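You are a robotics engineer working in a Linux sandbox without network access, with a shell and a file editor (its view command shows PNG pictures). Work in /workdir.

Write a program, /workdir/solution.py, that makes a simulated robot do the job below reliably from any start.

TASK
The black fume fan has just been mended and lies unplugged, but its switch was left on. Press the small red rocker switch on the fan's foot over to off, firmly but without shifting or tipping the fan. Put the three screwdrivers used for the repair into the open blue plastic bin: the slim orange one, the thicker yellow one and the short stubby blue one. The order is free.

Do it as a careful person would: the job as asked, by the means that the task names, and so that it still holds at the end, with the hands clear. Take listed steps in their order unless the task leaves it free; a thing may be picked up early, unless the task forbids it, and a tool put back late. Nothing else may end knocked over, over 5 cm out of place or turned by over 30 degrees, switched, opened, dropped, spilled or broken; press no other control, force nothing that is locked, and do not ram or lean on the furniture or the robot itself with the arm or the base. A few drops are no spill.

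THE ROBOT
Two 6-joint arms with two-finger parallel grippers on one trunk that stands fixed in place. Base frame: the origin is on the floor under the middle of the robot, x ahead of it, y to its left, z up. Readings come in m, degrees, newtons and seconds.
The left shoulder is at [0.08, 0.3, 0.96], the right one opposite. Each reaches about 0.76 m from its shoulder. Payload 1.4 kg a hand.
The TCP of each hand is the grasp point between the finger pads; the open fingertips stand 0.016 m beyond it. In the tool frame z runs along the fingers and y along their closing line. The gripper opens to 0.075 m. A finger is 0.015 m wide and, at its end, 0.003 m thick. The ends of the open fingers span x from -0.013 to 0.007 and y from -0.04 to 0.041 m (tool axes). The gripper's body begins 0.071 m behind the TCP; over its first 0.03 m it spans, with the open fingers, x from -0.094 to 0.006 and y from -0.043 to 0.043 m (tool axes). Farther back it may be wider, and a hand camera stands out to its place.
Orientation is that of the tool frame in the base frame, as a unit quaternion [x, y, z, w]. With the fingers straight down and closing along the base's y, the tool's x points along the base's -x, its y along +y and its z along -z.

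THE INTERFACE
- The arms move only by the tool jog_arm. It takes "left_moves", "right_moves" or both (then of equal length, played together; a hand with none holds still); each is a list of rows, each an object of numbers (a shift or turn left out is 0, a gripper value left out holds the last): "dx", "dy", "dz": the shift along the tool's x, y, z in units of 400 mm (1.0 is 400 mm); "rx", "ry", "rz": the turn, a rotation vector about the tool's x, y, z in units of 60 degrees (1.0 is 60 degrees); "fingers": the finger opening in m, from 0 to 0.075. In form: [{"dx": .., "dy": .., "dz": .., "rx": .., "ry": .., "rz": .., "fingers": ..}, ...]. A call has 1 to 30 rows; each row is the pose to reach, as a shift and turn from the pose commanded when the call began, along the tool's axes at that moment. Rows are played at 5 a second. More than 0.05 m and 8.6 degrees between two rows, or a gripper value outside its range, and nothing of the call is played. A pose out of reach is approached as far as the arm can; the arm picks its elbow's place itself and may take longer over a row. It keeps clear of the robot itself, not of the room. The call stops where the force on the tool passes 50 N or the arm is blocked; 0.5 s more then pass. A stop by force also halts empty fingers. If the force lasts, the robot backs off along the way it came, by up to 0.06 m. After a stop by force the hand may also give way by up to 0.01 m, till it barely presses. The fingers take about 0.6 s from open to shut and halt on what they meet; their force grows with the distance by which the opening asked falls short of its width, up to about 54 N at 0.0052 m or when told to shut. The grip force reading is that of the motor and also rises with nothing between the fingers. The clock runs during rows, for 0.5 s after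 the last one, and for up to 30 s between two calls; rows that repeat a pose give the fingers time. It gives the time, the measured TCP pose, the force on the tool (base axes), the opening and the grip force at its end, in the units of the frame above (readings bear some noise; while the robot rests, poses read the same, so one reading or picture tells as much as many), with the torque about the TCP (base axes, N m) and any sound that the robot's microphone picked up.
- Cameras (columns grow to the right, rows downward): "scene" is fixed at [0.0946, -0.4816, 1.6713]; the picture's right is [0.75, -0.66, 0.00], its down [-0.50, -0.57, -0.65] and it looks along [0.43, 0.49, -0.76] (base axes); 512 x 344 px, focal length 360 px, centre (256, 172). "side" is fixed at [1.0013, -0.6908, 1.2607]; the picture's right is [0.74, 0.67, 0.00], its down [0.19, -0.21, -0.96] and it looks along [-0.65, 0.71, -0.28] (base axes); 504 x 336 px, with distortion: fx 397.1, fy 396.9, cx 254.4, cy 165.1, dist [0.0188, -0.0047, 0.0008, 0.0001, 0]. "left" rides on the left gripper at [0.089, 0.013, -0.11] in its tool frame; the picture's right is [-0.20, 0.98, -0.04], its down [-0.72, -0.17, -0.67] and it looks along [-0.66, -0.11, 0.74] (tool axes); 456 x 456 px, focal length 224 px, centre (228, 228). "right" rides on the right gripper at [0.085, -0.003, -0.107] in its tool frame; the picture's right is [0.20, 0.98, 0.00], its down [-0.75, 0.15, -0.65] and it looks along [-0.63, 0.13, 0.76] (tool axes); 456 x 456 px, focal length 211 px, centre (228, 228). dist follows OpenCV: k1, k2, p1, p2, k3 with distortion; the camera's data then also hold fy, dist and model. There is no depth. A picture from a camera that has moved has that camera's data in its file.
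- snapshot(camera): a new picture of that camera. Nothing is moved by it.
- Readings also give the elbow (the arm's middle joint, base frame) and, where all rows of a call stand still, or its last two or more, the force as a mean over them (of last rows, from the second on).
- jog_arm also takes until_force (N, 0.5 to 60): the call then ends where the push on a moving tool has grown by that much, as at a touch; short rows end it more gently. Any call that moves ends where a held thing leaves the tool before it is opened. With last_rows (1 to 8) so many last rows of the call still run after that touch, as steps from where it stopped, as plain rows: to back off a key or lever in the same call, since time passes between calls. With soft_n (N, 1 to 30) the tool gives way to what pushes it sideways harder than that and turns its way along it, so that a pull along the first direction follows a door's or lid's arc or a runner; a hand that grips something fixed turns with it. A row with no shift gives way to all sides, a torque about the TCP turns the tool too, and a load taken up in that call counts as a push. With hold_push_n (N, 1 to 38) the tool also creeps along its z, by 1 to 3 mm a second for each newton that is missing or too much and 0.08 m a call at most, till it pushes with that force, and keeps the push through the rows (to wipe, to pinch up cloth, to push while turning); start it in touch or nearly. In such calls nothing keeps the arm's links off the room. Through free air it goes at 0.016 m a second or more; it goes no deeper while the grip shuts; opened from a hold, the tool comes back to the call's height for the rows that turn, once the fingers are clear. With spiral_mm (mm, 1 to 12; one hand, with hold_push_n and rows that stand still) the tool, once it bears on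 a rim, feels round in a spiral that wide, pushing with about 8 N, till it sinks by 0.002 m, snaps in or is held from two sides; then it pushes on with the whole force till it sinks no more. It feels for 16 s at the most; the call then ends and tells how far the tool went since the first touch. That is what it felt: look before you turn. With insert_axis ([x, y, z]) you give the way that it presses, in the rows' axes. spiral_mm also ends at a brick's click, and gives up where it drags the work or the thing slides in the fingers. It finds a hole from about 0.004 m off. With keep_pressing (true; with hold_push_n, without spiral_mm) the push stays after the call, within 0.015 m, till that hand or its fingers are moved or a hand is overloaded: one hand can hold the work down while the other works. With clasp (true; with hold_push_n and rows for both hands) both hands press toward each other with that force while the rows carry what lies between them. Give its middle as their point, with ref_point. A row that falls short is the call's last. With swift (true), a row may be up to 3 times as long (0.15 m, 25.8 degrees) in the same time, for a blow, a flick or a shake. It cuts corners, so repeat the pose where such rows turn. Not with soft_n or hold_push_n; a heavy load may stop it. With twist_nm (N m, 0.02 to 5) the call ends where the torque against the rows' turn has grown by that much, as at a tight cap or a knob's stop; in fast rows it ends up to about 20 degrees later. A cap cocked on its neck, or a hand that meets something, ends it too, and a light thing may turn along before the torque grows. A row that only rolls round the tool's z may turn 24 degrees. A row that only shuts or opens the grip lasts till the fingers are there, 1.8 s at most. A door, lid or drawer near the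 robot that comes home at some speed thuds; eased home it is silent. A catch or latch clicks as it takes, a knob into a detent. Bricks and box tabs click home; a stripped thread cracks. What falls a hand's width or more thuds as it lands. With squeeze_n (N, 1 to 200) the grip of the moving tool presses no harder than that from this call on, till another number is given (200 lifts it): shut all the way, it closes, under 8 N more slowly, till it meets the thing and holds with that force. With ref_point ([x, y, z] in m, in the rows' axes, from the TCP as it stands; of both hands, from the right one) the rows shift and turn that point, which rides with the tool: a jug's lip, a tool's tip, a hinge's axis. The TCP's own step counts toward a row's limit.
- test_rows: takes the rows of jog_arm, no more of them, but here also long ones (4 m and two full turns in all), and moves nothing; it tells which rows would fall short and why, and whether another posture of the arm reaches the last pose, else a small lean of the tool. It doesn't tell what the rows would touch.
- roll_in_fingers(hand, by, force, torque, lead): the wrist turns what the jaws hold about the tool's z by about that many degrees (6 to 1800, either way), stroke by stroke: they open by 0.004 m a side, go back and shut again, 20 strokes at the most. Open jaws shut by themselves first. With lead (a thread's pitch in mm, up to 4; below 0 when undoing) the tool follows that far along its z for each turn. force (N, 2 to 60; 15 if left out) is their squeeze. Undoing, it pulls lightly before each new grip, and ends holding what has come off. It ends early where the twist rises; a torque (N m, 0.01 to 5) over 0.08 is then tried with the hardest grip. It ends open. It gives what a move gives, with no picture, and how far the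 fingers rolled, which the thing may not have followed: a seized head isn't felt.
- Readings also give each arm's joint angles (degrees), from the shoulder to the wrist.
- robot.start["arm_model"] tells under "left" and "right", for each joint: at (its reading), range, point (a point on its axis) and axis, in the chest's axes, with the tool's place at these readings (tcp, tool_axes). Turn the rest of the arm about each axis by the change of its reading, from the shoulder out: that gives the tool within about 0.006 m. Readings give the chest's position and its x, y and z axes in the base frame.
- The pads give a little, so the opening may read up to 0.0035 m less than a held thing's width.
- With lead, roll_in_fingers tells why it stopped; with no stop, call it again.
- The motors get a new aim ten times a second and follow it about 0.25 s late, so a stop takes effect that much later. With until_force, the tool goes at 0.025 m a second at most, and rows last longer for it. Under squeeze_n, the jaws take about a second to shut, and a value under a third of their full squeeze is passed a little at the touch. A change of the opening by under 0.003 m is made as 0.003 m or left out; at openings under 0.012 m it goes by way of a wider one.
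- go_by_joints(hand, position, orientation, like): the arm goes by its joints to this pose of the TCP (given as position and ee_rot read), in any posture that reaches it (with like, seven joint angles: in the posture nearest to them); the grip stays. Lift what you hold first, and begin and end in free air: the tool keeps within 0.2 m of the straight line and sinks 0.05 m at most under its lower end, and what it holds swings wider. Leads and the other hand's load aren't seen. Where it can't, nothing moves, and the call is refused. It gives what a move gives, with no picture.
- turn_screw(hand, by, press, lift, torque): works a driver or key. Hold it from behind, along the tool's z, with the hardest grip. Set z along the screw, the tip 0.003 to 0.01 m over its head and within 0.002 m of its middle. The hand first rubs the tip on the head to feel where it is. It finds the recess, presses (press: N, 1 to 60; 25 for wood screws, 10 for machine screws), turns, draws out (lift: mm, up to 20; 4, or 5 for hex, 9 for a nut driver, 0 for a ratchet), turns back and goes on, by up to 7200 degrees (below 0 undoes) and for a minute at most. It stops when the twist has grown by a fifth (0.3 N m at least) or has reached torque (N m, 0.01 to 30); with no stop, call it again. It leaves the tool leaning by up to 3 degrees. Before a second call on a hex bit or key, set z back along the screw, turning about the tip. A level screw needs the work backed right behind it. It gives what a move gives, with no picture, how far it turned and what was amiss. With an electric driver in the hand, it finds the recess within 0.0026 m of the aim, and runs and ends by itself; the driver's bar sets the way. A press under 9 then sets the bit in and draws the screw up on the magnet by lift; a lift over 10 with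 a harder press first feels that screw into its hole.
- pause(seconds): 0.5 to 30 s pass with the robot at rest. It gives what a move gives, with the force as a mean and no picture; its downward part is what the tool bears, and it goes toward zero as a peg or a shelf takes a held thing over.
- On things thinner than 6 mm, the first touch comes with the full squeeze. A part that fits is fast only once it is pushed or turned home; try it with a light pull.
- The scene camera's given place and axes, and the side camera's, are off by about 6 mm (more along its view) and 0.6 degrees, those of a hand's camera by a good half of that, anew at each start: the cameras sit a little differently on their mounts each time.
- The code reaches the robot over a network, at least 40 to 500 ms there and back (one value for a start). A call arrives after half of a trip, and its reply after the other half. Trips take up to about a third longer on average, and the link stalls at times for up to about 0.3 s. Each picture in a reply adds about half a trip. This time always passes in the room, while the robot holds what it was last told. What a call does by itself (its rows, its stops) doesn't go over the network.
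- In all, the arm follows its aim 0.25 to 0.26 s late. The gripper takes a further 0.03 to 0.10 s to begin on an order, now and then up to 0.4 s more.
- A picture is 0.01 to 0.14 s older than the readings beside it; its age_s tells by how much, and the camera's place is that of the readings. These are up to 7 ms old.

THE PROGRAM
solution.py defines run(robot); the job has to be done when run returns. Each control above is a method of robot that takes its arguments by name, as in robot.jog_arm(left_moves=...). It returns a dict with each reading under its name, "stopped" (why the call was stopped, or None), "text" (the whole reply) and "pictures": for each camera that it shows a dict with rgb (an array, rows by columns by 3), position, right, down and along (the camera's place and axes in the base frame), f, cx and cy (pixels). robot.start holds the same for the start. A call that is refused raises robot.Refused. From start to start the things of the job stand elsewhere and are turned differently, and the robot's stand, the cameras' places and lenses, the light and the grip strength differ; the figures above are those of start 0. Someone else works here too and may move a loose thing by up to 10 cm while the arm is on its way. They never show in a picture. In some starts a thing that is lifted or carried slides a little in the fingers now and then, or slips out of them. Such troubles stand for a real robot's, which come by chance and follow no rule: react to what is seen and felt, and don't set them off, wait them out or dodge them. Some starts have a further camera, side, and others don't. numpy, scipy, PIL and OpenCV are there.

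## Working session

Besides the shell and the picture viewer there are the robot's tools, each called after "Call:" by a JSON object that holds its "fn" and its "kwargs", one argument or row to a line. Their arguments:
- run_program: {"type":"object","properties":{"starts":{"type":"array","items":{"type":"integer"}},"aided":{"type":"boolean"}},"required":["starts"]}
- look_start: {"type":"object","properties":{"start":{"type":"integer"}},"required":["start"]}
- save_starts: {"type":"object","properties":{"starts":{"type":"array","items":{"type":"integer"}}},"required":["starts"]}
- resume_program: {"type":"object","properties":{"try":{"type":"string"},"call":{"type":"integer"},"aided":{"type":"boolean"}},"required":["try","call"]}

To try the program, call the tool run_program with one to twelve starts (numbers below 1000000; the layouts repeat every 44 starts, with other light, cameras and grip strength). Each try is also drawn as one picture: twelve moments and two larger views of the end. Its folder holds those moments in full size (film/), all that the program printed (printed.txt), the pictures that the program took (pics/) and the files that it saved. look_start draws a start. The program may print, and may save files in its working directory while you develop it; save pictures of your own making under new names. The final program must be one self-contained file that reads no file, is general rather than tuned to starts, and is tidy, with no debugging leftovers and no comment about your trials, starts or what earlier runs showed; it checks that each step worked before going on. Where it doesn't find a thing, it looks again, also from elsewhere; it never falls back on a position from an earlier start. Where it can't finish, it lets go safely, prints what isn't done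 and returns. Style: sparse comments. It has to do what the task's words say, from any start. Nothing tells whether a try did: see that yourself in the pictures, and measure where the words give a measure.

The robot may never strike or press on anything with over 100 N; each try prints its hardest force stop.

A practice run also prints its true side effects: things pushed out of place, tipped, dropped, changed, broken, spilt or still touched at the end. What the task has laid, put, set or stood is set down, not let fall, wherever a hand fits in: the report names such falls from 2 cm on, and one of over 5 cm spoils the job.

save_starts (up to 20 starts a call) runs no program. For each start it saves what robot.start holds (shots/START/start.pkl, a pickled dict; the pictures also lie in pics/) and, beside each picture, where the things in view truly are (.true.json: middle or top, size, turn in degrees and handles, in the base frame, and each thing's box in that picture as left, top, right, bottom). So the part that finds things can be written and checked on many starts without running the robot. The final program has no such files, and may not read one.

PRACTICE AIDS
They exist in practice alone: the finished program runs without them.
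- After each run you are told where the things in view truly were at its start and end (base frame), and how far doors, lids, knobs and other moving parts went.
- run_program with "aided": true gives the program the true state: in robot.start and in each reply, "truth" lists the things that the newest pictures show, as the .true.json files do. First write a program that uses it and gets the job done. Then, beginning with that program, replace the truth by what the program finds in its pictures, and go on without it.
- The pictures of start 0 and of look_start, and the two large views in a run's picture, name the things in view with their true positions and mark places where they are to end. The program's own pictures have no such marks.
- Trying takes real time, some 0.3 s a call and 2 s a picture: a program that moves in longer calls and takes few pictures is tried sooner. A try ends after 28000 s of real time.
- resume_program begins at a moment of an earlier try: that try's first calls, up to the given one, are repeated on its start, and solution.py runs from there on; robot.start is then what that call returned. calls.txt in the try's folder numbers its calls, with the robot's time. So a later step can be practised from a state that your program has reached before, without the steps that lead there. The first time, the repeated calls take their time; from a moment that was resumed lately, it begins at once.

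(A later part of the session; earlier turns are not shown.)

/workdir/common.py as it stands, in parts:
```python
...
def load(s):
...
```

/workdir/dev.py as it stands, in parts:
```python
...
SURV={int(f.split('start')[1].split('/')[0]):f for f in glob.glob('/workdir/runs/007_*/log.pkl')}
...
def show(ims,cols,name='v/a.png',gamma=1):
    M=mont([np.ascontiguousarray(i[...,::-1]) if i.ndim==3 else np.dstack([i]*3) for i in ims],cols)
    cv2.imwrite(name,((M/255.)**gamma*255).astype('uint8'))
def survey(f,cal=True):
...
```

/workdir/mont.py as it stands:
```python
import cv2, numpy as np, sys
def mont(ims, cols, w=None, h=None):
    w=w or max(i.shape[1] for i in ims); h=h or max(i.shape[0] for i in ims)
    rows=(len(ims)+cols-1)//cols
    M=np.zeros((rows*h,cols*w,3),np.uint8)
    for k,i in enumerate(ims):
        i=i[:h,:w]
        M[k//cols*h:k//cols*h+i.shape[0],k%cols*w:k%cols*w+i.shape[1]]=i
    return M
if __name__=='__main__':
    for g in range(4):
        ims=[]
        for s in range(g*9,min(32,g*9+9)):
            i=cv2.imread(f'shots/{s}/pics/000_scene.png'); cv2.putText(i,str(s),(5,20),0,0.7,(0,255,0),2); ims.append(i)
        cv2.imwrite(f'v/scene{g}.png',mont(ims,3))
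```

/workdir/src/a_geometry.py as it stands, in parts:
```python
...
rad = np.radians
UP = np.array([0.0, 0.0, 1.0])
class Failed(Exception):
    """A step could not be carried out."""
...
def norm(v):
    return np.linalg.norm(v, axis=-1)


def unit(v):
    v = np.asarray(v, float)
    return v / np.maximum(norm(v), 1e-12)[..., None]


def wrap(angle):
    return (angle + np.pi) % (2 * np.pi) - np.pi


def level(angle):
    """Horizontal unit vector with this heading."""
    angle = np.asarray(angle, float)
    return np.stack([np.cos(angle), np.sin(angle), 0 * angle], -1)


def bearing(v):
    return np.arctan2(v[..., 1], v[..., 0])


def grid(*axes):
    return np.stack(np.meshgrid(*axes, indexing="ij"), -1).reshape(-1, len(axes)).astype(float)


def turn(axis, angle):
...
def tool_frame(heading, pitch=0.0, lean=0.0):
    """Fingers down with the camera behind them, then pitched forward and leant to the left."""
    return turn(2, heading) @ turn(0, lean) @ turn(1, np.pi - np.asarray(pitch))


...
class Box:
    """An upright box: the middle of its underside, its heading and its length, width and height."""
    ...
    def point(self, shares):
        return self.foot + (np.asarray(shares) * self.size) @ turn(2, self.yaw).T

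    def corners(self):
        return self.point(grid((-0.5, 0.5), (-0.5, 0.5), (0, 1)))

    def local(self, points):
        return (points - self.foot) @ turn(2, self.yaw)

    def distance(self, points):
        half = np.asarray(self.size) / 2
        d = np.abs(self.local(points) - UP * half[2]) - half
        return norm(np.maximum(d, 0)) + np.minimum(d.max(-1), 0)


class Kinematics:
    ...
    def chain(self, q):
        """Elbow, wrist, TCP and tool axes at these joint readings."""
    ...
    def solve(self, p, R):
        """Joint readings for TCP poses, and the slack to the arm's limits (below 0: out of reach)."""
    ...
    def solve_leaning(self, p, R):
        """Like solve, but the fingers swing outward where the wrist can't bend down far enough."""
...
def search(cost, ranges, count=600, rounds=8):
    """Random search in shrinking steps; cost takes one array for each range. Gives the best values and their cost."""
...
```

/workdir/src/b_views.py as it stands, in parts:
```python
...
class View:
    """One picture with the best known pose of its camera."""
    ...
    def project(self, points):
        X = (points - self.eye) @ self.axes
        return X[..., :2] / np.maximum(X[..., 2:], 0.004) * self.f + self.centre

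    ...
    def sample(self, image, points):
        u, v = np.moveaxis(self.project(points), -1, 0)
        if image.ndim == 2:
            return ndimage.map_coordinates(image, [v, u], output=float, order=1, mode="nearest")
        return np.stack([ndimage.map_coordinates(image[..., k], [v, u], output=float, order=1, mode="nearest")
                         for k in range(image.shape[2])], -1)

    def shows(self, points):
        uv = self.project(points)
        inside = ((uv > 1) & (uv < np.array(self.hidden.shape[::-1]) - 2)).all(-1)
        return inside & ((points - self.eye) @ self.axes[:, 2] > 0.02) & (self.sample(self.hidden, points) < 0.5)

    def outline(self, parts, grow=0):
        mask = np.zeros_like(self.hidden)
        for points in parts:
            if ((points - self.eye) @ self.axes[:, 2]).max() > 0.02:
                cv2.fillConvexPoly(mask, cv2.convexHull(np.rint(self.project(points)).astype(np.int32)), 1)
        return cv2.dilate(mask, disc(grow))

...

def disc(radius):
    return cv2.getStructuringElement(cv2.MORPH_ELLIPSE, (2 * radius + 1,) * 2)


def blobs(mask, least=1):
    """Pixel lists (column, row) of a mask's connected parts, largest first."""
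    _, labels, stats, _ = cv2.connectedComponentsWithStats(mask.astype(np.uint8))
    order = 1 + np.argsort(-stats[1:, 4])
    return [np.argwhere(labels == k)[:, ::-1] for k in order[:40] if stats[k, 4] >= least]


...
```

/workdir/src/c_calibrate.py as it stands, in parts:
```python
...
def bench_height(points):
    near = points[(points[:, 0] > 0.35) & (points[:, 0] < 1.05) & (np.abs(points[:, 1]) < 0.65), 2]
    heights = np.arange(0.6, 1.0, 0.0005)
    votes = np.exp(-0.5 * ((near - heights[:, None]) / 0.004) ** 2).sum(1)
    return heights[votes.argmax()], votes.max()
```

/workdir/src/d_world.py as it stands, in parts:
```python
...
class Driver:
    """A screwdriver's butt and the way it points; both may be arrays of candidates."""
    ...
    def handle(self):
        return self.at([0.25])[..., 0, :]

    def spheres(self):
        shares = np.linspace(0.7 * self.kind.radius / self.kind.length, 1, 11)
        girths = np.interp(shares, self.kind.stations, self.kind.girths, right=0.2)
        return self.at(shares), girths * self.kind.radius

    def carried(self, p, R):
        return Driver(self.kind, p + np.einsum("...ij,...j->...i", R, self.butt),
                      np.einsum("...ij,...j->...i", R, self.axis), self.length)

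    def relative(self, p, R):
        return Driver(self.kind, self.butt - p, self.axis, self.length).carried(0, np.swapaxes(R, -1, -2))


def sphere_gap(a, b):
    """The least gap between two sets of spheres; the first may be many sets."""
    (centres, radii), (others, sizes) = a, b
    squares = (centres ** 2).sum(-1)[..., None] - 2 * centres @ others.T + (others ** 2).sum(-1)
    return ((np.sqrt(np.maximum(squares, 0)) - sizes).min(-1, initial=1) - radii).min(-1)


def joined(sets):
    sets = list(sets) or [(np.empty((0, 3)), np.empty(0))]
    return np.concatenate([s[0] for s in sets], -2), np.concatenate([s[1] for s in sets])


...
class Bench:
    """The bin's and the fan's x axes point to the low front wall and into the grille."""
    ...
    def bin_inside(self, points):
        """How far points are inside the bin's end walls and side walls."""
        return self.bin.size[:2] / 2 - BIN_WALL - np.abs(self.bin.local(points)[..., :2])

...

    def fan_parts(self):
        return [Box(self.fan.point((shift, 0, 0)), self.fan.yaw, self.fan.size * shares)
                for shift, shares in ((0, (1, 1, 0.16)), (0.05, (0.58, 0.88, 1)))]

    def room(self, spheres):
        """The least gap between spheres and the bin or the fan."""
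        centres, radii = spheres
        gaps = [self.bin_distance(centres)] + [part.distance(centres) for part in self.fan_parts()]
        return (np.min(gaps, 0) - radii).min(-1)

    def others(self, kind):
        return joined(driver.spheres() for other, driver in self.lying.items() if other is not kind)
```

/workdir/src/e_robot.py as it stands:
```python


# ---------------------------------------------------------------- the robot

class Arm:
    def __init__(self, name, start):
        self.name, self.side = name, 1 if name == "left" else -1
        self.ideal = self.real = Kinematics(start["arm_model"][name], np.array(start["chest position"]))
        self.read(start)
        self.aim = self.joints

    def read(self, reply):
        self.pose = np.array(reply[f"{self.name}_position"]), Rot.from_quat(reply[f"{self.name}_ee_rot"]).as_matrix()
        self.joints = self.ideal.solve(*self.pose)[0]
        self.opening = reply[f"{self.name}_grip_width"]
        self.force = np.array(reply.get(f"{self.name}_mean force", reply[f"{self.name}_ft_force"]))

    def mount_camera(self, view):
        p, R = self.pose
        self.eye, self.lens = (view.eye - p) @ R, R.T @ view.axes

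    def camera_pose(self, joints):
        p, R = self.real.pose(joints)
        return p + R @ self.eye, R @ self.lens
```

```bash
cd /workdir && cat > src/f_plan.py <<'E'


# ---------------------------------------------------------------- planning

FINGER = np.array([(x, thick, z) for z, far, thick, count in ((0.016, -0.001, 0.003, 2), (0.0, -0.016, 0.006, 2),
                                                               (-0.02, -0.035, 0.011, 3), (-0.04, -0.055, 0.019, 3))
                   for x in np.linspace(0.007, far, count)])
PLATE = np.vstack([grid((-0.094, -0.06, -0.027, 0.006), (-0.045, 0.045), (-0.066, -0.085)),
                   grid((-0.094, 0.006), [0], [-0.07])])
SKIM = 0.002
HOVER = 0.06


def finger_spheres(p, R, opening):
    finger = FINGER + (0, opening / 2, 0)
    return carried(p, R, np.vstack([finger, finger * (1, -1, 1)])), np.zeros(2 * len(finger))


def body_spheres(arm, q):
    """The gripper's body, the camera on its stalk and the arm's links."""
    elbow, wrist, p, R = arm.real.chain(q)
    motor = grid([-0.044], [0], (-0.11, -0.135, -0.166))
    stalk = np.linspace((0.015, 0, -0.11), arm.eye, 4)
    links = [wrist + share * (elbow - wrist) for share in (0, 0.2, 0.4, 0.6, 0.8, 1)]
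    return joined([(carried(p, R, PLATE), np.zeros(len(PLATE))), (carried(p, R, motor), [0.034, 0.034, 0.04]),
                   (carried(p, R, stalk), [0.009, 0.009, 0.009, 0.013]), (np.stack(links, -2), [0.04] * 6)])


def arm_room(bench, arm, q, opening, lying=None):
    """The least gap between the arm and what it must not touch."""
    body = body_spheres(arm, q)
    whole = joined([body, finger_spheres(*arm.real.pose(q), opening)])
    room = np.minimum(bench.room(whole), (body[0][..., 2] - body[1]).min(-1) - bench.height)
    return room if lying is None else np.minimum(room, sphere_gap(whole, lying) + 0.005)


def short(value, wanted, scale):
    """The cost of a value that falls short of what is wanted."""
    return (np.maximum(wanted - value, 0) / scale) ** 2


def reach_cost(slack):
    return short(slack, 0.012, 0.012) + short(slack, 0.003, 0.0005)


def room_cost(room):
    return short(room, 0.022, 0.008) + short(room, 0.008, 0.001)


def jaw_width(kind):
    return 2 * kind.radius + 0.026


@dataclass
class Grasp:
    arm: object
    share: float
    pivot: float
    roll: float
    twist: float

    RANGES = (0.05, 0.97), rad([-35, 62]), rad([-35, 35]), rad([-45, 225])

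    def pose(self, bench, driver):
        """The TCP pose with the lower fingertip just above the bench."""
        R = tool_frame(bearing(driver.axis) + self.twist, self.pivot, self.roll)
        p = driver.butt + driver.axis * np.asarray(self.share * driver.length)[..., None] - 0.002 * R[..., 0]
        lowest = finger_spheres(p, R, 2 * driver.kind.radius)[0][..., 2].min(-1)
        return p + R[..., 2] * ((bench.height + SKIM - lowest) / R[..., 2, 2])[..., None], R

    def hover(self, bench, driver):
        p, R = self.pose(bench, driver)
        return p + HOVER * unit(UP - R[..., 2]), R

    def cost(self, bench, driver):
        kind, arm = driver.kind, self.arm
        q, slack = arm.real.solve(*self.pose(bench, driver))
        above, slack_above = arm.real.solve_leaning(*self.hover(bench, driver))
        room = arm_room(bench, arm, np.stack([q, above]), jaw_width(kind), bench.others(kind)).min(0)
        off_grip = short(self.share, kind.grip[0], 0.03) + np.minimum(short(kind.grip[1], self.share, 0.04), 10)
        return (reach_cost(np.minimum(slack, slack_above)) + room_cost(room) + off_grip + (self.pivot / rad(35)) ** 2
                + (self.roll / rad(11)) ** 2 + (np.tan(self.twist) / rad(14)) ** 2)


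def laying_pose(held, middle, yaw, dip, roll):
    """The TCP pose that gives a held screwdriver this middle and direction."""
    up = unit(held.axis * held.axis[..., 2:] - UP)
    R = turn(2, yaw) @ turn(1, dip) @ turn(0, roll) @ np.stack([held.axis, np.cross(up, held.axis), up], -2)
    return middle - np.einsum("...ij,...j->...i", R, held.at([0.5])[..., 0, :]), R


def lowered(held, p, R, floor, heap=None):
    """The same pose at the height where the screwdriver or a finger meets the floor or what lies on it."""
    centres, radii = joined([held.carried(p, R).spheres(), finger_spheres(p, R, 2 * held.kind.radius + 0.006)])
    rise = (floor + radii - centres[..., 2]).max(-1)
    if heap is not None:
        overlap = (radii[:, None] + heap[1]) ** 2 - ((centres[..., None, :2] - heap[0][:, :2]) ** 2).sum(-1)
        tops = np.where(overlap > 0, heap[0][:, 2] + np.sqrt(np.abs(overlap)), 0).max(-1, initial=0)
        rise = np.maximum(rise, (tops - centres[..., 2]).max(-1))
    return p + UP * rise[..., None], R


@dataclass
class Berth:
    """A place in the bin."""
    arm: object
    along: float
    across: float
    yaw: float
    dip: float
    roll: float

    RANGES = (-1, 1), (-1, 1), rad([-90, 270]), rad([-15, 20]), rad([-35, 35])

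    def pose(self, bench, held):
        extent = np.abs(level(self.yaw)[..., :2]) * (held.length / 2 - held.kind.radius) + held.kind.radius
        play = np.maximum(bench.bin.size[:2] / 2 - BIN_WALL - 0.005 - extent, 0) / bench.bin.size[:2]
        middle = bench.bin.point(np.stack([self.along * play[..., 0], self.across * play[..., 1], 0 * self.along], -1))
        p, R = laying_pose(held, middle, bench.bin.yaw + self.yaw, self.dip, self.roll)
        centres, radii = joined(driver.spheres() for driver in bench.stowed.values())
        return lowered(held, p, R, bench.height + BIN_FLOOR, (centres - 0.004 * UP, radii + 0.004))

    def cost(self, bench, held):
        arm, kind = self.arm, held.kind
        p, R = self.pose(bench, held)
        laid = held.carried(p, R)
        centres, radii = laid.spheres()
        inside = (bench.bin_inside(centres).min(-1) - radii).min(-1)
        q, slack = arm.real.solve_leaning(np.stack([p, p + 0.05 * UP, p + 0.14 * UP]), np.stack([R] * 3))
        room = arm_room(bench, arm, q[:2], 2 * kind.radius + 0.012).min(0)
        fall = laid.handle[..., 2] - kind.radius - bench.height - BIN_FLOOR
        return (reach_cost(slack.min(0)) + room_cost(room) + room_cost(inside + 0.006) + (fall / 0.01) ** 2
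                + (self.roll / rad(30)) ** 2 + (self.dip / rad(15)) ** 2)


def plan_stowing(bench, arm, driver):
    """The best grasp from which this arm can lay the screwdriver into the bin, and its cost."""
    def cost(*x):
        grasp = Grasp(arm, *x[:4])
        held = driver.relative(*grasp.pose(bench, driver))
        return grasp.cost(bench, driver) + Berth(arm, *x[4:]).cost(bench, held) + (np.tan(grasp.twist) / rad(8)) ** 2

    x, least = search(cost, (driver.kind.grip,) + Grasp.RANGES[1:] + Berth.RANGES, rounds=10)
    return Grasp(arm, *x[:4]), least, Berth(arm, *x[4:])
E
cat >> dev.py <<'E'
NAMES=dict(stubby='stubby screwdriver',yellow='cross-head screwdriver',orange='flat screwdriver')
def truth_driver(k,T,h):
    t=T[NAMES[k.name]]; a=level(rad(t['yaw'])); L=t['size'][0]
    return Driver(k,np.r_[t['centre'][:2],h+k.radius]-a*L/2,a,L)
def truth_bench(T):
    b=T['knob bin']; f=T['fume fan']
    W=Bench(b['foot_top_z'][0])
    W.bin=Box(np.r_[b['centre'][:2],W.height],rad(b['yaw']-90),np.array(b['size'])[[1,0,2]])
    W.fan=Box(np.r_[f['centre'][:2],W.height],rad(f['yaw']+90),np.array(f['size'])[[1,0,2]])
    W.lying={k:truth_driver(k,T,W.height) for k in KINDS if NAMES[k.name] in T}
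    if 'fume fan switch' in T: W.switch=np.array(T['fume fan switch']['centre'])
    return W
def shot(s):
    d,T=load(s); arms={h:Arm(h,d) for h in('left','right')}
    for h in arms: arms[h].mount_camera(View(d['pictures'][h]))
    return arms,truth_bench(T),T
dg=lambda *a: tuple(int(round(np.degrees(x))) for x in a)
E
cat > t5.py <<'E'
from dev import *
for s in map(int,sys.argv[1:]):
    arms,W,T=shot(s)
    for k,d in W.lying.items():
        t=time.time(); g,c,b=plan_stowing(W,arms['right'],d); t=time.time()-t
        o=f'{s} {k.name:6} direct {c:6.1f} g{dg(g.pivot,g.roll,g.twist)} b{dg(b.yaw,b.dip,b.roll)} gc {g.cost(W,d):.1f} {t:.1f}s'
        for a in arms.values():
            x,c=search(lambda *x:Grasp(a,*x).cost(W,d),Grasp.RANGES)
            o+=f' | {a.name[0]} {c:.1f} {x[0]:.2f}{dg(*x[1:])}'
        print(o)
E
OMP_NUM_THREADS=1 python t5.py 0 1 3 9 10 11 12 14 16
```

```text
0 stubby direct    5.8 g(33, -8, 0) b(265, 19, 11) gc 1.4 0.6s | l 0.0 0.23(-6, 1, 179) | r 0.3 0.23(21, 0, 0)
0 yellow direct    6.0 g(34, -5, 1) b(-7, 12, 4) gc 1.1 0.6s | l 5.4 0.15(46, -18, -4) | r 0.8 0.16(31, 1, 0)
0 orange direct   13.0 g(46, 33, 183) b(152, 6, 3) gc 11.3 0.6s | l 1.0 0.29(34, -1, 180) | r 13.5 0.97(46, 12, 189)
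1 stubby direct   10.1 g(20, -25, -2) b(61, 13, 19) gc 5.5 0.6s | l 0.7 0.24(-20, -6, 5) | r 2.8 0.28(34, -7, -16)
1 yellow direct   17.6 g(52, -16, 7) b(-48, -4, -34) gc 6.4 0.6s | l 3.0 0.15(48, -8, 1) | r 2.6 0.15(44, -5, 0)
1 orange direct   28.6 g(41, -31, -21) b(18, 14, 4) gc 15.1 0.6s | l 6.8 0.18(-26, -22, 19) | r 10.4 0.30(50, -15, -30)
3 stubby direct    0.9 g(18, -7, 0) b(183, -2, -6) gc 0.6 0.6s | l 0.5 0.28(23, 2, 180) | r 0.1 0.28(2, 4, 178)
3 yellow direct    4.7 g(40, -8, 0) b(187, 9, 9) gc 1.9 0.6s | l 3.2 0.16(46, -10, -5) | r 1.2 0.16(33, -4, -2)
3 orange direct   16.3 g(45, -32, -3) b(21, 11, 28) gc 10.7 0.6s | l 13.6 0.17(43, -34, -19) | r 8.4 0.15(50, -23, -7)
9 stubby direct   11.3 g(47, 20, 170) b(30, -6, 15) gc 6.4 0.6s | l 2.4 0.28(45, -7, 174) | r 4.3 0.28(47, 14, 187)
9 yellow direct    5.3 g(38, 9, 7) b(180, 5, 17) gc 2.1 0.6s | l 6.9 0.15(46, -22, -4) | r 1.1 0.16(37, 1, 0)
9 orange direct   10.5 g(48, -8, 170) b(33, 11, 15) gc 3.4 0.6s | l 0.5 0.16(23, 3, 1) | r 1.1 0.27(-15, 9, -6)
10 stubby direct   24.3 g(27, -28, 180) b(270, 20, -1) gc 7.8 0.6s | l 0.0 0.25(0, 0, 180) | r 3.4 0.28(47, -11, 171)
10 yellow direct   15.9 g(50, 13, 6) b(145, 3, -29) gc 5.2 0.6s | l 6.4 0.15(47, -20, -5) | r 1.5 0.16(43, 1, 0)
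10 orange direct   18.8 g(39, -20, 193) b(-57, 10, -18) gc 5.6 0.6s | l 0.3 0.29(-8, 5, -2) | r 1.1 0.29(35, -2, 178)
11 stubby direct    1.0 g(18, 1, 1) b(176, 9, -10) gc 0.3 0.6s | l 0.0 0.22(0, 0, 180) | r 0.3 0.23(18, 0, 0)
11 yellow direct    2.9 g(23, -1, -5) b(189, 8, 12) gc 0.6 0.6s | l 1.9 0.16(45, -5, -4) | r 0.3 0.16(19, 1, 0)
11 orange direct   27.0 g(50, 34, -11) b(195, 16, 14) gc 15.9 0.6s | l 15.5 0.13(48, -35, 4) | r 14.2 0.13(51, 29, -14)
12 stubby direct    2.3 g(40, -4, 1) b(184, 9, -13) gc 1.4 0.6s | l 0.0 0.24(1, 0, 0) | r 1.2 0.22(38, 1, 1)
12 yellow direct    4.3 g(44, 11, 2) b(179, 2, -26) gc 2.8 0.6s | l 1.7 0.16(45, -2, -2) | r 1.9 0.16(46, 3, 2)
12 orange direct   42.4 g(56, -35, 27) b(149, 16, -11) gc 21.6 0.6s | l 2.1 0.16(47, -4, -4) | r 18.3 0.13(50, 35, -18)
14 stubby direct    1.7 g(28, -4, 0) b(177, -2, 15) gc 0.8 0.7s | l 0.2 0.24(-12, 3, 179) | r 0.2 0.23(15, 0, 0)
14 yellow direct    5.1 g(33, 10, -1) b(3, 10, 1) gc 1.9 0.6s | l 5.1 0.16(49, -17, -3) | r 1.0 0.16(35, 2, 1)
14 orange direct   18.1 g(52, -32, 169) b(27, -7, -29) gc 13.1 0.6s | l 10.5 0.29(50, -26, 164) | r 13.1 0.77(46, -7, 168)
16 stubby direct    1.7 g(43, 4, 180) b(0, 1, 1) gc 1.7 0.6s | l 0.4 0.28(21, -1, 180) | r 1.6 0.28(43, 2, 182)
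16 yellow direct    3.2 g(40, 2, 1) b(182, 10, 6) gc 1.3 0.6s | l 4.5 0.15(49, -14, -7) | r 1.3 0.16(39, 1, 0)
16 orange direct    7.2 g(48, 19, 183) b(-27, -1, -1) gc 6.1 0.6s | l 4.9 0.30(50, -13, 180) | r 5.6 0.30(48, 17, 186)
```

```bash
cd /workdir && cat >> dev.py <<'E'
import os
def cached(s):
    f=f'/workdir/cache/{s}.pkl'; os.makedirs('/workdir/cache',exist_ok=True)
    if not os.path.exists(f): pickle.dump(survey(SURV[s]),open(f,'wb'))
    return pickle.load(open(f,'rb'))
E
cat > t6.py <<'E'
from dev import *
np.set_printoptions(precision=2)
def ch(l): return np.stack([l[...,0]-l[...,1],l[...,1]-l[...,2]],-1)
for s in sorted(SURV):
    arms,V,T,X=cached(s); W=truth_bench(T)
    for cam in('left','right'):
        vs=[v for v in V if v.name==cam][1:]
        o=f'{s:2} {cam[0]} '
        pts=dict(tab=grid(np.arange(.48,.7,.01),np.arange(-.1,.15,.01),[W.height]),yel=W.lying[KINDS[1]].at(np.linspace(.1,.4,12)),org=W.lying[KINDS[2]].at(np.linspace(.1,.4,12)),sw=W.switch[None],bin=W.bin.point(grid(*[np.linspace(-.3,.3,4)]*2,[.3,.6])))
        for n,P in pts.items():
            L=np.vstack([v.sample(v.log,P)[v.shows(P)] for v in vs]); o+=f'{n} {np.median(ch(L),0)} {np.exp(np.median(L.max(1)))-10:3.0f} '
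        print(o)
E
OMP_NUM_THREADS=1 python t6.py
```

```text
 1 l tab [0.17 0.27] 167 yel [0.16 0.79] 228 org [0.61 0.41] 172 sw [1.4  0.52] 190 bin [-0.33 -0.6 ]  83 
 1 r tab [0.19 0.29] 168 yel [0.25 0.95] 198 org [0.61 0.45] 182 sw [1.29 0.28] 194 bin [-0.31 -0.59]  89 
 2 l tab [0.17 0.18] 222 yel [0.17 0.67] 195 org [0.51 0.37] 172 sw [ 1.38 -0.23] 180 bin [-0.42 -0.53]  54 
 2 r tab [0.14 0.25] 224 yel [0.14 1.07] 189 org [0.62 0.74] 181 sw [1.3  0.05] 145 bin [-0.35 -0.48]  85 
 5 l tab [0.17 0.35] 248 yel [0.25 1.03] 193 org [0.69 1.06] 189 sw [1.52 0.21]  69 bin [-0.24 -0.43]  84 
 5 r tab [0.09 0.47] 250 yel [0.17 1.31] 215 org [0.28 0.56] 223 sw [1.35 0.38]  77 bin [-0.23 -0.38]  91 
 6 l tab [0.11 0.25] 194 yel [0.12 0.64] 187 org [0.3  0.43] 182 sw [0.68 0.1 ] 120 bin [-0.31 -0.64]  99 
 6 r tab [0.21 0.28] 222 yel [0.2 1. ] 213 org [0.68 0.92] 201 sw [1.3  0.26] 179 bin [-0.03 -0.44] 140 
 8 l tab [0.   0.21] 254 yel [0.06 0.74] 230 org [0.55 0.73] 190 sw [ 1.25 -0.1 ] 212 bin [-0.41 -0.57] 129 
 8 r tab [0.   0.31] 225 yel [0.06 1.01] 186 org [0.54 1.  ] 170 sw [ 1.25 -0.01] 172 bin [-0.3  -0.43]  75 
 9 l tab [0.09 0.47] 167 yel [0.14 0.94] 172 org [0.55 0.9 ] 113 sw [1.2  0.17] 142 bin [-0.34 -0.57]  76 
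 9 r tab [0.07 0.44] 207 yel [0.12 1.02] 213 org [0.63 0.86] 147 sw [1.01 0.07] 188 bin [-0.27 -0.46]  47 
10 l tab [0.25 0.44] 233 yel [0.26 0.73] 213 org [0.72 0.53] 194 sw [1.54 0.27] 209 bin [-0.26 -0.47]  69 
10 r tab [0.07 0.4 ] 233 yel [0.09 0.82] 224 org [0.55 0.48] 209 sw [1.47 0.45] 188 bin [-0.4  -0.55]  90 
11 l tab [0.08 0.41] 140 yel [0.18 1.37] 144 org [0.71 1.01] 104 sw [1.1  0.24]  33 bin [-0.24 -0.4 ]  53 
11 r tab [0.14 0.41] 169 yel [0.3  1.46] 184 org [0.27 0.41] 151 sw [1.25 0.22] 135 bin [-0.4  -0.58]  52 
12 l tab [0.25 0.27] 193 yel [0.22 0.84] 167 org [0.36 0.35] 159 sw [0.96 0.08] 113 bin [-0.31 -0.61]  55 
12 r tab [0.25 0.36] 201 yel [0.14 0.94] 196 org [0.59 1.07] 168 sw [1.3  0.14] 159 bin [-0.19 -0.46]  50 
14 l tab [0.3  0.37] 246 yel [0.21 0.84] 242 org [0.76 0.32] 205 sw [1.67 0.06] 252 bin [-0.35 -0.52]  91 
14 r tab [0.2  0.32] 163 yel [0.18 0.76] 182 org [0.6  0.32] 154 sw [1.17 0.05] 149 bin [-0.41 -0.52]  62 
16 l tab [0.19 0.16] 196 yel [0.17 0.82] 208 org [0.77 0.9 ] 178 sw [1.49 0.02] 181 bin [-0.44 -0.52]  96 
16 r tab [0.2  0.25] 195 yel [0.17 0.82] 206 org [0.52 0.55] 175 sw [1.22 0.46] 151 bin [-0.22 -0.61]  71 
24 l tab [0.2  0.24] 147 yel [0.14 0.76] 217 org [0.57 0.45] 180 sw [1.46 0.02] 181 bin [-0.45 -0.48]  74 
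24 r tab [0.22 0.27] 142 yel [0.14 1.04] 191 org [0.71 0.85] 162 sw [0.88 0.16] 160 bin [-0.18 -0.42]  72 
```

```bash
cd /workdir && python - <<'E'
s=open('src/a_geometry.py').read()
s=s.replace('''    def corners(self):
        return self.point(grid((-0.5, 0.5), (-0.5, 0.5), (0, 1)))
''','''    def corners(self):
        return carried(self.foot, turn(2, self.yaw), grid((-0.5, 0.5), (-0.5, 0.5), (0, 1)) * self.size[..., None, :])
''')
s=s.replace('''def grid(*axes):''','''def ramp(value, zero, one):
    return np.clip((value - zero) / (one - zero), 0, 1)


def vector(*parts):
    return np.stack(np.broadcast_arrays(*parts), -1).astype(float)


def grid(*axes):''')
s=s.replace('''    angle = np.asarray(angle, float)
    return np.stack([np.cos(angle), np.sin(angle), 0 * angle], -1)''','''    return vector(np.cos(angle), np.sin(angle), 0)''')
open('src/a_geometry.py','w').write(s)
s=open('src/b_views.py').read()
s=s.replace('''

def disc(radius):''','''
    def classify(self, height):
        """Rate each pixel for the colours of the job, against the bench's own colour in this picture."""
        red, green, blue = np.moveaxis(self.log, -1, 0)
        tone = np.dstack([red - green, green - blue, self.log.max(-1)])
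        spots = grid(np.arange(0.45, 0.8, 0.01), np.arange(-0.45, 0.45, 0.01), [height])
        seen = self.sample(tone, spots[self.shows(spots)])
        wood = seen[((seen > (-0.1, 0.05, 4.5)) & (seen < (0.42, 0.75, 6))).all(-1)]
        self.tint = tone - np.median(np.vstack([wood] + [(0.15, 0.3, 5.3)] * 10), 0).astype(np.float32)
        redder, yellower, lighter = np.moveaxis(self.tint, -1, 0)
        self.colours = {
            "blue": ramp(blue - red, 0.1, 0.35),
            "dark": ramp(lighter, -0.4, -0.8) * ramp(redder, 0.4, 0.2),
            "red": ramp(redder, 0.3, 0.7),
            "yellow": ramp(yellower, 0.1, 0.35) * ramp(redder, 0.38, 0.22) * ramp(lighter, -1.2, -0.8),
            "orange": ramp(redder, 0.12, 0.33) * ramp(redder - 0.3 * yellower, 1.1, 0.75) * ramp(yellower, -0.35, -0.15),
        }
        self.colours["stubby"] = np.maximum(self.colours["blue"], ramp(lighter, -0.6, -1) * ramp(red - blue, 0.45, 0.3))
        self.colours["wood"] = ramp(np.hypot(redder, 0.7 * yellower), 0.2, 0.13) * ramp(lighter, -0.9, -0.6)


def disc(radius):''')
open('src/b_views.py','w').write(s)
E
git init -q 2>/dev/null; mv src/e_robot.py src/g_robot.py
cat > src/e_find.py <<'E'


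# ---------------------------------------------------------------- finding things

CELL = 0.004
XS, YS = np.arange(0.28, 0.92, CELL), np.arange(-0.62, 0.62, CELL)
BOX_EDGES = np.array([(i, j) for i, j in combinations(range(8), 2) if i ^ j in (1, 2, 4)])


def plane(z):
    return grid(XS, YS, [z]).reshape(len(XS), len(YS), 3)


def agreement(views, colour, points):
    """The share of the views that see this colour at each point."""
    seen = np.array([view.shows(points) for view in views])
    return (seen * [view.sample(view.colours[colour], points) for view in views]).sum(0) / (seen.sum(0) + 0.5)


def peaks(score, count, apart):
    tops = np.argwhere((score == ndimage.maximum_filter(score, int(apart / CELL))) & (score > 0.05))
    return [tuple(top) for top in tops[np.argsort(-score[tuple(tops.T)])[:count]]]


def covering(view, evidence):
    """A function that sums the evidence inside the outline of boxes, as an area at the boxes' distance."""
    rows = np.arange(1, len(evidence), 3, dtype=np.float32)
    sums = np.cumsum(cv2.blur(evidence * (1 - view.hidden), (1, 3))[1::3], 1)

    def area(boxes):
        u, v = np.moveaxis(np.concatenate([view.project(box.corners())[:, BOX_EDGES] for box in boxes], 1), -1, 0)
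        used = np.flatnonzero((rows > v.min()) & (rows < v.max()))
        (u0, u1), (v0, v1) = (a.T.astype(np.float32)[..., None] for a in (u, v))
        share = (rows[used] - v0) / (v1 - v0 + 1e-4)
        column, missed = u0 + np.clip(share, 0, 1) * (u1 - u0), np.float32(1e7) * (np.abs(share - 0.5) > 0.5)
        left, right = (column + missed).min(0), (column - missed).max(0)
        first, last = (ndimage.map_coordinates(sums, [used + 0 * edge, edge + 0.5], order=1, mode="nearest")
                       for edge in (left, np.maximum(left, right)))
        return (last - first).sum(-1) * 3 / view.f ** 2

    return area


def fit_box(views, evidence, parts, seed, shift, yaws, sizes):
    """The upright box whose parts best cover the evidence, and the share of its outline that they fill."""
    views = [view for view in views if unit(seed + 0.06 * UP - view.eye) @ view.axes[:, 2] > 0.55]
    weights = np.array([norm(view.eye - seed) for view in views])
    found = [covering(view, evidence(view) - 0.5) for view in views]

    def box(dx, dy, yaw, *size):
        return Box(seed + vector(dx, dy, 0), yaw, vector(*size))

    def total(areas, *x):
        boxes = parts(box(*x))
        return sum((weight * area(boxes) for weight, area in zip(weights, areas)), 0 * x[0])

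    x, cost = search(lambda *x: -total(found, *x), [(-shift, shift)] * 2 + [yaws] + list(sizes), 150, 12)
    whole = total([covering(view, np.ones(view.hidden.shape)) for view in views], *x[:, None])[0]
    return box(*x), 0.5 - cost / (whole + 1e-4)


def find_bin(views, height):
    blue = ndimage.gaussian_filter(agreement(views, "blue", plane(height + 0.05)) ** 2, 0.03 / CELL)
    for peak in peaks(blue, 2, 0.2):
        box, filled = fit_box(views, lambda view: view.colours["blue"], lambda box: [box], plane(height)[peak], 0.05,
                              rad([-100, 100]), ((0.18, 0.25), (0.12, 0.16), (0.095, 0.14)))
        if filled > 0.7:
            ends = [agreement(views, "blue", box.point(grid([end], np.linspace(-0.3, 0.3, 9), np.linspace(0.2, 0.9, 12))))
                    for end in (0.5, -0.5)]
            box.yaw += np.pi * (ends[0].mean() > ends[1].mean())  # the label and the cut-out mark the front
            return box
    raise Failed("the blue bin is not in sight")


def fan_parts(fan):
    body = Box(fan.foot + 0.07 * fan.size[..., :1] * level(fan.yaw), fan.yaw, fan.size * (0.54, 0.86, 1))
    return [Box(fan.foot, fan.yaw, fan.size * (1, 1, 0.13)), body]


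def find_fan(views, height):
    """The fan and the middle of its switch."""
    dark = np.min([agreement(views, "dark", plane(height + z)) - agreement(views, "blue", plane(height + z))
                   for z in (0.02, 0.07, 0.12)], 0).clip(0)
    for peak in peaks(ndimage.gaussian_filter(dark ** 2, 0.02 / CELL) * (XS < 0.78)[:, None], 3, 0.2):
        fan, filled = fit_box(views, lambda view: cv2.morphologyEx(view.colours["dark"], cv2.MORPH_CLOSE, disc(1)),
                              fan_parts, plane(height)[peak], 0.04, rad([-60, 60]),
                              ((0.08, 0.105), (0.135, 0.175), (0.13, 0.168)))
        switch = find_switch(views, fan.point((-0.38, -0.32, 0.18)), 0.022)
        if filled > 0.7 and switch is not None:
            return fan, switch
    raise Failed("the fan's switch is not in sight")


def red_patch(view, guess, within):
    """The pixels of the largest red patch near a point."""
    reach = within * view.f / max((guess - view.eye) @ view.axes[:, 2], 0.02)
    near = cv2.circle(np.zeros_like(view.hidden), np.rint(view.project(guess)).astype(int).tolist(), int(reach), 1, -1)
    redness = (view.rgb[..., 0].astype(float) - view.rgb[..., 1]) * view.colours["red"] * near
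    if not view.shows(guess[None])[0] or redness.max() < 25:
        return None
    return blobs(redness > 0.4 * redness.max())[0]


def find_switch(views, guess, within):
    patches = [(view, red_patch(view, guess, within)) for view in views]
    lines = [(view.eye, view.rays(patch.mean(0))) for view, patch in patches if patch is not None]
    if len(lines) < 2:
        return None
    eyes, rays = map(np.array, zip(*lines))
    return least_squares(lambda p: np.r_[np.cross(p - eyes, rays).ravel(), 0.1 * (p - guess)], guess,
                         loss="soft_l1", f_scale=0.002).x
E
python - <<'E'
s=open('/workdir/src/d_world.py').read()
a=s.index('    def fan_parts'); b=s.index('    def room')
s=s[:a]+s[b:]
s=s.replace('self.fan_parts()','fan_parts(self.fan)')
open('/workdir/src/d_world.py','w').write(s)
E
cat > t7.py <<'E'
from dev import *
for s in sorted(SURV):
    arms,V,T,X=cached(s); W=truth_bench(T); h=bench_height(X)[0]
    t=time.time()
    for v in V: v.classify(h)
    o=f'{s:2} h{(h-W.height)*1e3:.0f}'
    try:
        b=find_bin(V,h); o+=f' bin {(b.foot-W.bin.foot)[:2]*1e3} {dg(wrap(b.yaw-W.bin.yaw))} {(b.size-W.bin.size)*1e3}'
        b,sw=find_fan(V,h); o+=f' fan {(b.foot-W.fan.foot)[:2]*1e3} {dg(wrap(b.yaw-W.fan.yaw))} {(b.size-W.fan.size)*1e3} sw {(sw-W.switch)*1e3}'
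    except Failed as e: o+=str(e)
    print(o,f'{time.time()-t:.1f}s')
E
OMP_NUM_THREADS=1 python t7.py
```

```text
 1 h-5 bin [ -2.  -10.1] (0,) [-6.8 -8.4  1.6] fan [-4.4  2.7] (0,) [-2.7  2.6  1.8] sw [-4.9  2.9 -2.9] 1.1s
 2 h-8 bin [ -1.3 -12.3] (-180,) [-14.2  -8.4  -3. ] fan [-0.4 -4.2] (0,) [-5.9  1.2 -0.2] sw [-0.2 -1.9 -6.4] 1.1s
 5 h-3 bin [ -2.7 -10.1] (-1,) [-25.9   1.9  -0.3] fan [-6.1 -8.3] (-1,) [ 2.8  0.4 -3.7] sw [-4.8 -7.7 -2.6] 1.1s
 6 h-6 bin [ 15.3 -15. ] (3,) [-37.4  -3.4  -0.7] fan [-0.4  7. ] (1,) [-1.8  1.4 -2.9] sw [ 0.6  7.6 -4.3] 1.1s
 8 h-2 bin [-3.7 15. ] (2,) [-35.9  -5.3  -3.9] fan [-4.9  5.7] (1,) [ 1.3  3.6 -6.1] sw [-2.6  4.9 -2.2] 1.1s
 9 h-3 bin [16.7  0.4] (2,) [-11.1 -14.3  -1.9] fan [7.1 2. ] (1,) [-6.   2.3 -2.6] sw [ 9.1  3.  -2.3] 1.1s
10 h-3 bin [0.2 0.1] (0,) [-13.8 -11.2  -3.6] fan [-0.7 -4. ] (-1,) [-5.4 -0.1 -4.7] sw [ 0.8 -0.8 -2.2] 1.1s
11 h-2 bin [-14.   -5.4] (-2,) [-20.8 -12.2   1.5] fan [-7.1 -9. ] (-1,) [-4.4  2.4 -2.6] sw [-5.4 -6.9 -2. ] 1.1s
12 h-9 bin [13.2 -4. ] (-1,) [-12.3 -22.1  -1.4] fan [-3.8  1.6] (0,) [-5.5  0.4 -0.7] sw [-2.9  4.8 -6.4] 1.1s
14 h-6 bin [ 3.7 -0.1] (-1,) [-18.1 -13.1   0.8] fan [ 1.5 -1.8] (0,) [-5.3  2.1 -4.4] sw [ 0.9 -0.6 -5.6] 1.1s
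16 h-8 bin [-1.  -7.7] (1,) [-11.2  -7.3   1.8] fan [-1.6  0.2] (0,) [-0.7 -0.  -2.2] sw [-3.1  0.8 -6.8] 1.1s
24 h-4 bin [-9.   4.2] (0,) [-34.   -4.   -4.2] fan [-0.4 -1.1] (0,) [-0.3  3.7 -5.1] sw [-1.3 -0.9 -2.7] 1.2s
```

```bash
cd /workdir && cat >> dev.py <<'E'
def crop(v,c,r,n=250,boxes=(),img=None,lines=(),gamma=.6):
    uv=v.project(c); k=n/2/(r*v.f/max((c-v.eye)@v.axes[:,2],.05)); sg=-1 if v.arm else 1
    A=np.array([[sg*k,0,n/2-sg*k*uv[0]],[0,sg*k,n/2-sg*k*uv[1]]])
    im=cv2.warpAffine(v.rgb if img is None else (np.dstack([img,img,np.maximum(img,v.hidden*.5)])*255).astype('uint8'),A,(n,n),flags=cv2.INTER_LINEAR)
    if img is None: im=((im/255.)**gamma*255).astype('uint8')
    pr=lambda P:(v.project(P)@A[:,:2].T+A[:,2]).round().astype(np.int32)
    for b,col in zip(boxes,[(0,255,0),(255,0,0),(255,255,0)]):
        cv2.polylines(im,list(pr(b.corners())[BOX_EDGES]),False,col)
    for l,col in zip(lines,[(0,255,0),(255,0,255),(0,255,255)]*3): cv2.polylines(im,[pr(l)],False,col)
    return im
E
cat > t8.py <<'E'
from dev import *
ims=[]
for s in [2,6,24]:
    arms,V,T,X=cached(s); W=truth_bench(T); h=bench_height(X)[0]
    for v in V: v.classify(h)
    b=find_bin(V,h); ks=(0,1,3,5,8,9,10)
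    ims+=[crop(V[k],W.bin.point((0,0,.5)),.17,220) for k in ks]+[crop(V[k],W.bin.point((0,0,.5)),.17,220,[W.bin,b],V[k].colours['blue']) for k in ks]
show(ims,7)
E
OMP_NUM_THREADS=1 python t8.py
```

```text
(no output)
```

View /workdir/v/a.png

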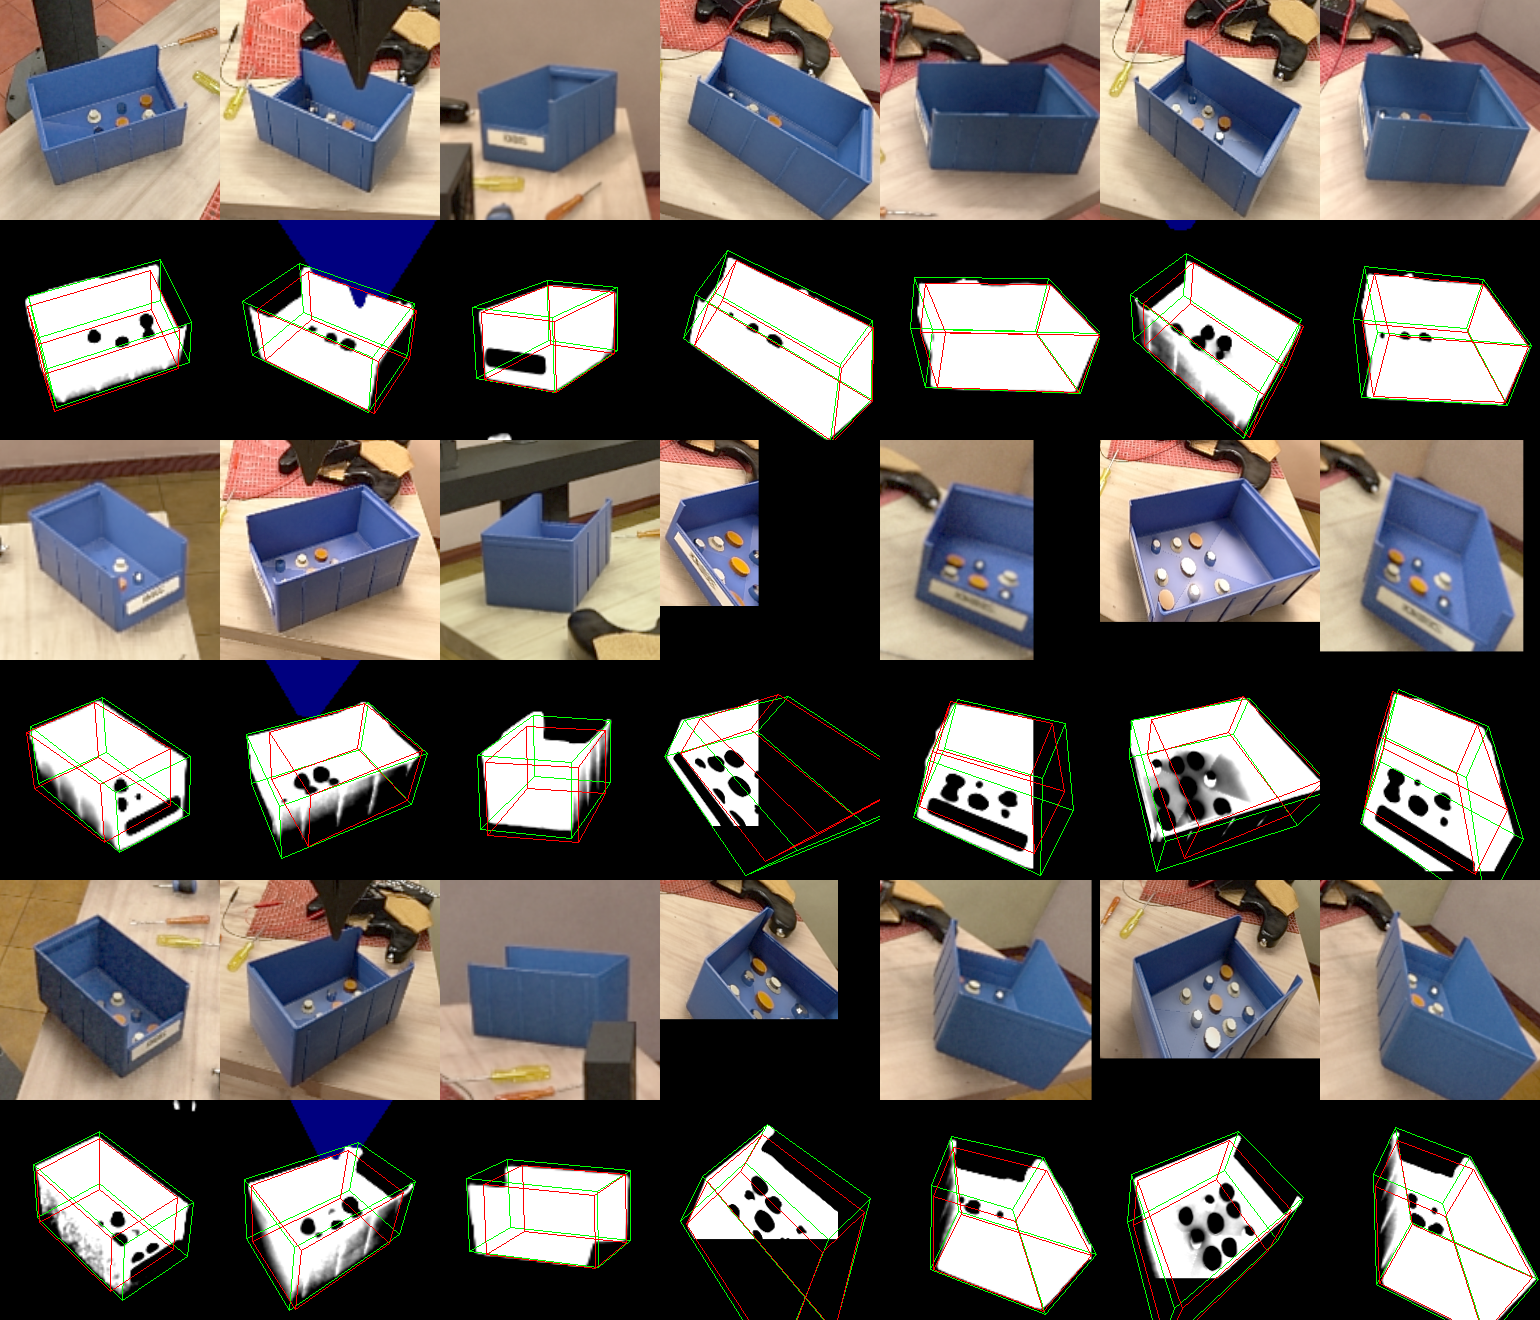

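```bash
cd /workdir && python - <<'E'
s=open('src/b_views.py').read()
s=s.replace('''"blue": ramp(blue - red, 0.1, 0.35),''','''"blue": ramp(0.6 * (blue - green) - 0.4 * yellower, 0.13, 0.25) * ramp(redder, 0.2, 0.05),''')
open('src/b_views.py','w').write(s)
s=open('src/e_find.py').read()
a=s.index('def find_bin'); b=s.index('def fan_parts')
s=s[:a]+'''def blue_hull(view, near):
    """The filled convex outline of the largest blue patch within a box's outline."""
    hull = np.zeros_like(view.hidden)
    mask = (view.colours["blue"] > 0.5) * view.outline([near.corners()]) * (1 - view.hidden)
    patches = blobs(cv2.morphologyEx(mask, cv2.MORPH_OPEN, disc(1)), 60)
    if patches:
        pixels = np.vstack([patch for patch in patches if len(patch) > 0.2 * len(patches[0])])
        cv2.fillConvexPoly(hull, cv2.convexHull(pixels.astype(np.int32)), 1)
    return hull.astype(float)


def find_bin(views, height):
    blue = ndimage.gaussian_filter(agreement(views, "blue", plane(height + 0.05)) ** 2, 0.03 / CELL)
    sizes = (0.18, 0.25), (0.12, 0.16), (0.095, 0.14)
    for peak in peaks(blue, 2, 0.2):
        rough, _ = fit_box(views, lambda view: view.colours["blue"], plane(height)[peak], 0.05, rad([-100, 100]), sizes)
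        box, filled = fit_box(views, lambda view: blue_hull(view, rough.grown(0.025)), rough.foot, 0.025,
                              rough.yaw + rad([-10, 10]), sizes)
        if filled > 0.75:
            ends = [agreement(views, "blue", box.point(grid([end], np.linspace(-0.3, 0.3, 9), np.linspace(0.2, 0.9, 12))))
                    for end in (0.5, -0.5)]
            box.yaw += np.pi * (ends[0].mean() > ends[1].mean())  # the label and the cut-out mark the front
            box.dbg=(filled,ends[0].mean(),ends[1].mean())  #DEV
            return box
    raise Failed("the blue bin is not in sight")


'''+s[b:]
s=s.replace("def fit_box(views, evidence, parts, seed, shift, yaws, sizes):","def fit_box(views, evidence, seed, shift, yaws, sizes, parts=lambda box: [box]):")
s=s.replace('''fan_parts, plane(height)[peak], 0.04, rad([-60, 60]),
                              ((0.08, 0.105), (0.135, 0.175), (0.13, 0.168)))''','''plane(height)[peak], 0.04, rad([-60, 60]),
                              ((0.08, 0.105), (0.135, 0.175), (0.13, 0.168)), fan_parts)''')
open('src/e_find.py','w').write(s)
s=open('src/a_geometry.py').read()
s=s.replace('''    def local(self''','''    def grown(self, margin):
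        return Box(self.foot - margin * UP, self.yaw, self.size + 2 * margin)

    def local(self''')
open('src/a_geometry.py','w').write(s)
E
sed -i "s/{(b.size-W.bin.size)\*1e3}'/{(b.size-W.bin.size)*1e3} {np.array(b.dbg)*100}'/" t7.py; OMP_NUM_THREADS=1 python t7.py
```

```text
 1 h-5 bin [-2.4 -7.6] (1,) [-1.6 -2.6  4.2] [96.2 66.1 80.6] fan [-4.4  2.7] (0,) [-2.7  2.6  1.8] sw [-4.9  2.9 -2.9] 1.4s
 2 h-8 bin [-3.3 -5.7] (0,) [-8.2 -9.1  6. ] [96.7 68.9 74.4] fan [-0.4 -4.2] (0,) [-5.9  1.2 -0.2] sw [-0.2 -1.9 -6.4] 1.4s
 5 h-3 bin [-8.3 -8. ] (-1,) [-10.9  -4.1   5.1] [96.2 92.7 67.1] fan [-6.1 -8.3] (-1,) [ 2.8  0.4 -3.7] sw [-4.8 -7.7 -2.6] 1.3s
 6 h-6 bin [4.4 4.2] (1,) [-10.6  -6.3  10. ] [97.4 92.3 70. ] fan [-0.4  7. ] (1,) [-1.8  1.4 -2.9] sw [ 0.6  7.6 -4.3] 1.3s
 8 h-2 bin [2.3 6.3] (2,) [-16.6  -5.3   5.2] [96.  55.4 92.3] fan [-4.9  5.5] (1,) [ 0.4  3.9 -5.7] sw [-2.6  4.9 -2.2] 1.3s
 9 h-3 bin [11.3  2.2] (-1,) [-12.7  -8.3   5.9] [97.1 89.8 68.4] fan [7.5 2.7] (0,) [-6.   3.  -3.1] sw [ 9.1  3.  -2.3] 1.2s
10 h-3 bin [-1.   0.3] (0,) [ -8.2 -10.5   1.2] [96.6 95.1 61.4] fan [-1.1 -3.8] (-1,) [-6.7  0.7 -4.2] sw [ 0.8 -0.8 -2.2] 1.3s
11 h-2 bin [-15.3 -10.9] (-1,) [-5.3 -5.8  5.4] [96.9 46.4 93.7] fan [-6.6 -9.5] (-2,) [-4.6  0.3 -2.7] sw [-5.4 -6.9 -2. ] 1.3s
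12 h-9 bin [ 2.8 -0.1] (-1,) [-4.1 -9.9  4.6] [96.2 59.6 83.3] fan [-3.7  1.7] (-1,) [-2.  -0.6 -0.7] sw [-2.9  4.7 -6.4] 1.3s
14 h-6 bin [ 1.8 -3.8] (0,) [-5.1 -6.6  4.5] [97.6 47.7 95.6] fan [ 1.5 -1.8] (0,) [-5.3  2.1 -4.4] sw [ 0.9 -0.6 -5.6] 1.4s
16 h-8 bin [-4.  -5.9] (1,) [-10.1  -3.5   5.2] [97.5 86.2 57.5] fan [-1.6  0.2] (0,) [-0.7 -0.  -2.2] sw [-3.1  0.8 -6.8] 1.4s
24 h-4 bin [-3.8 -1.8] (0,) [-15.7  -5.8   6.1] [94.1 56.2 91.1] fan [-0.4 -1.1] (0,) [-0.3  3.7 -5.1] sw [-1.3 -0.9 -2.7] 1.4s
```

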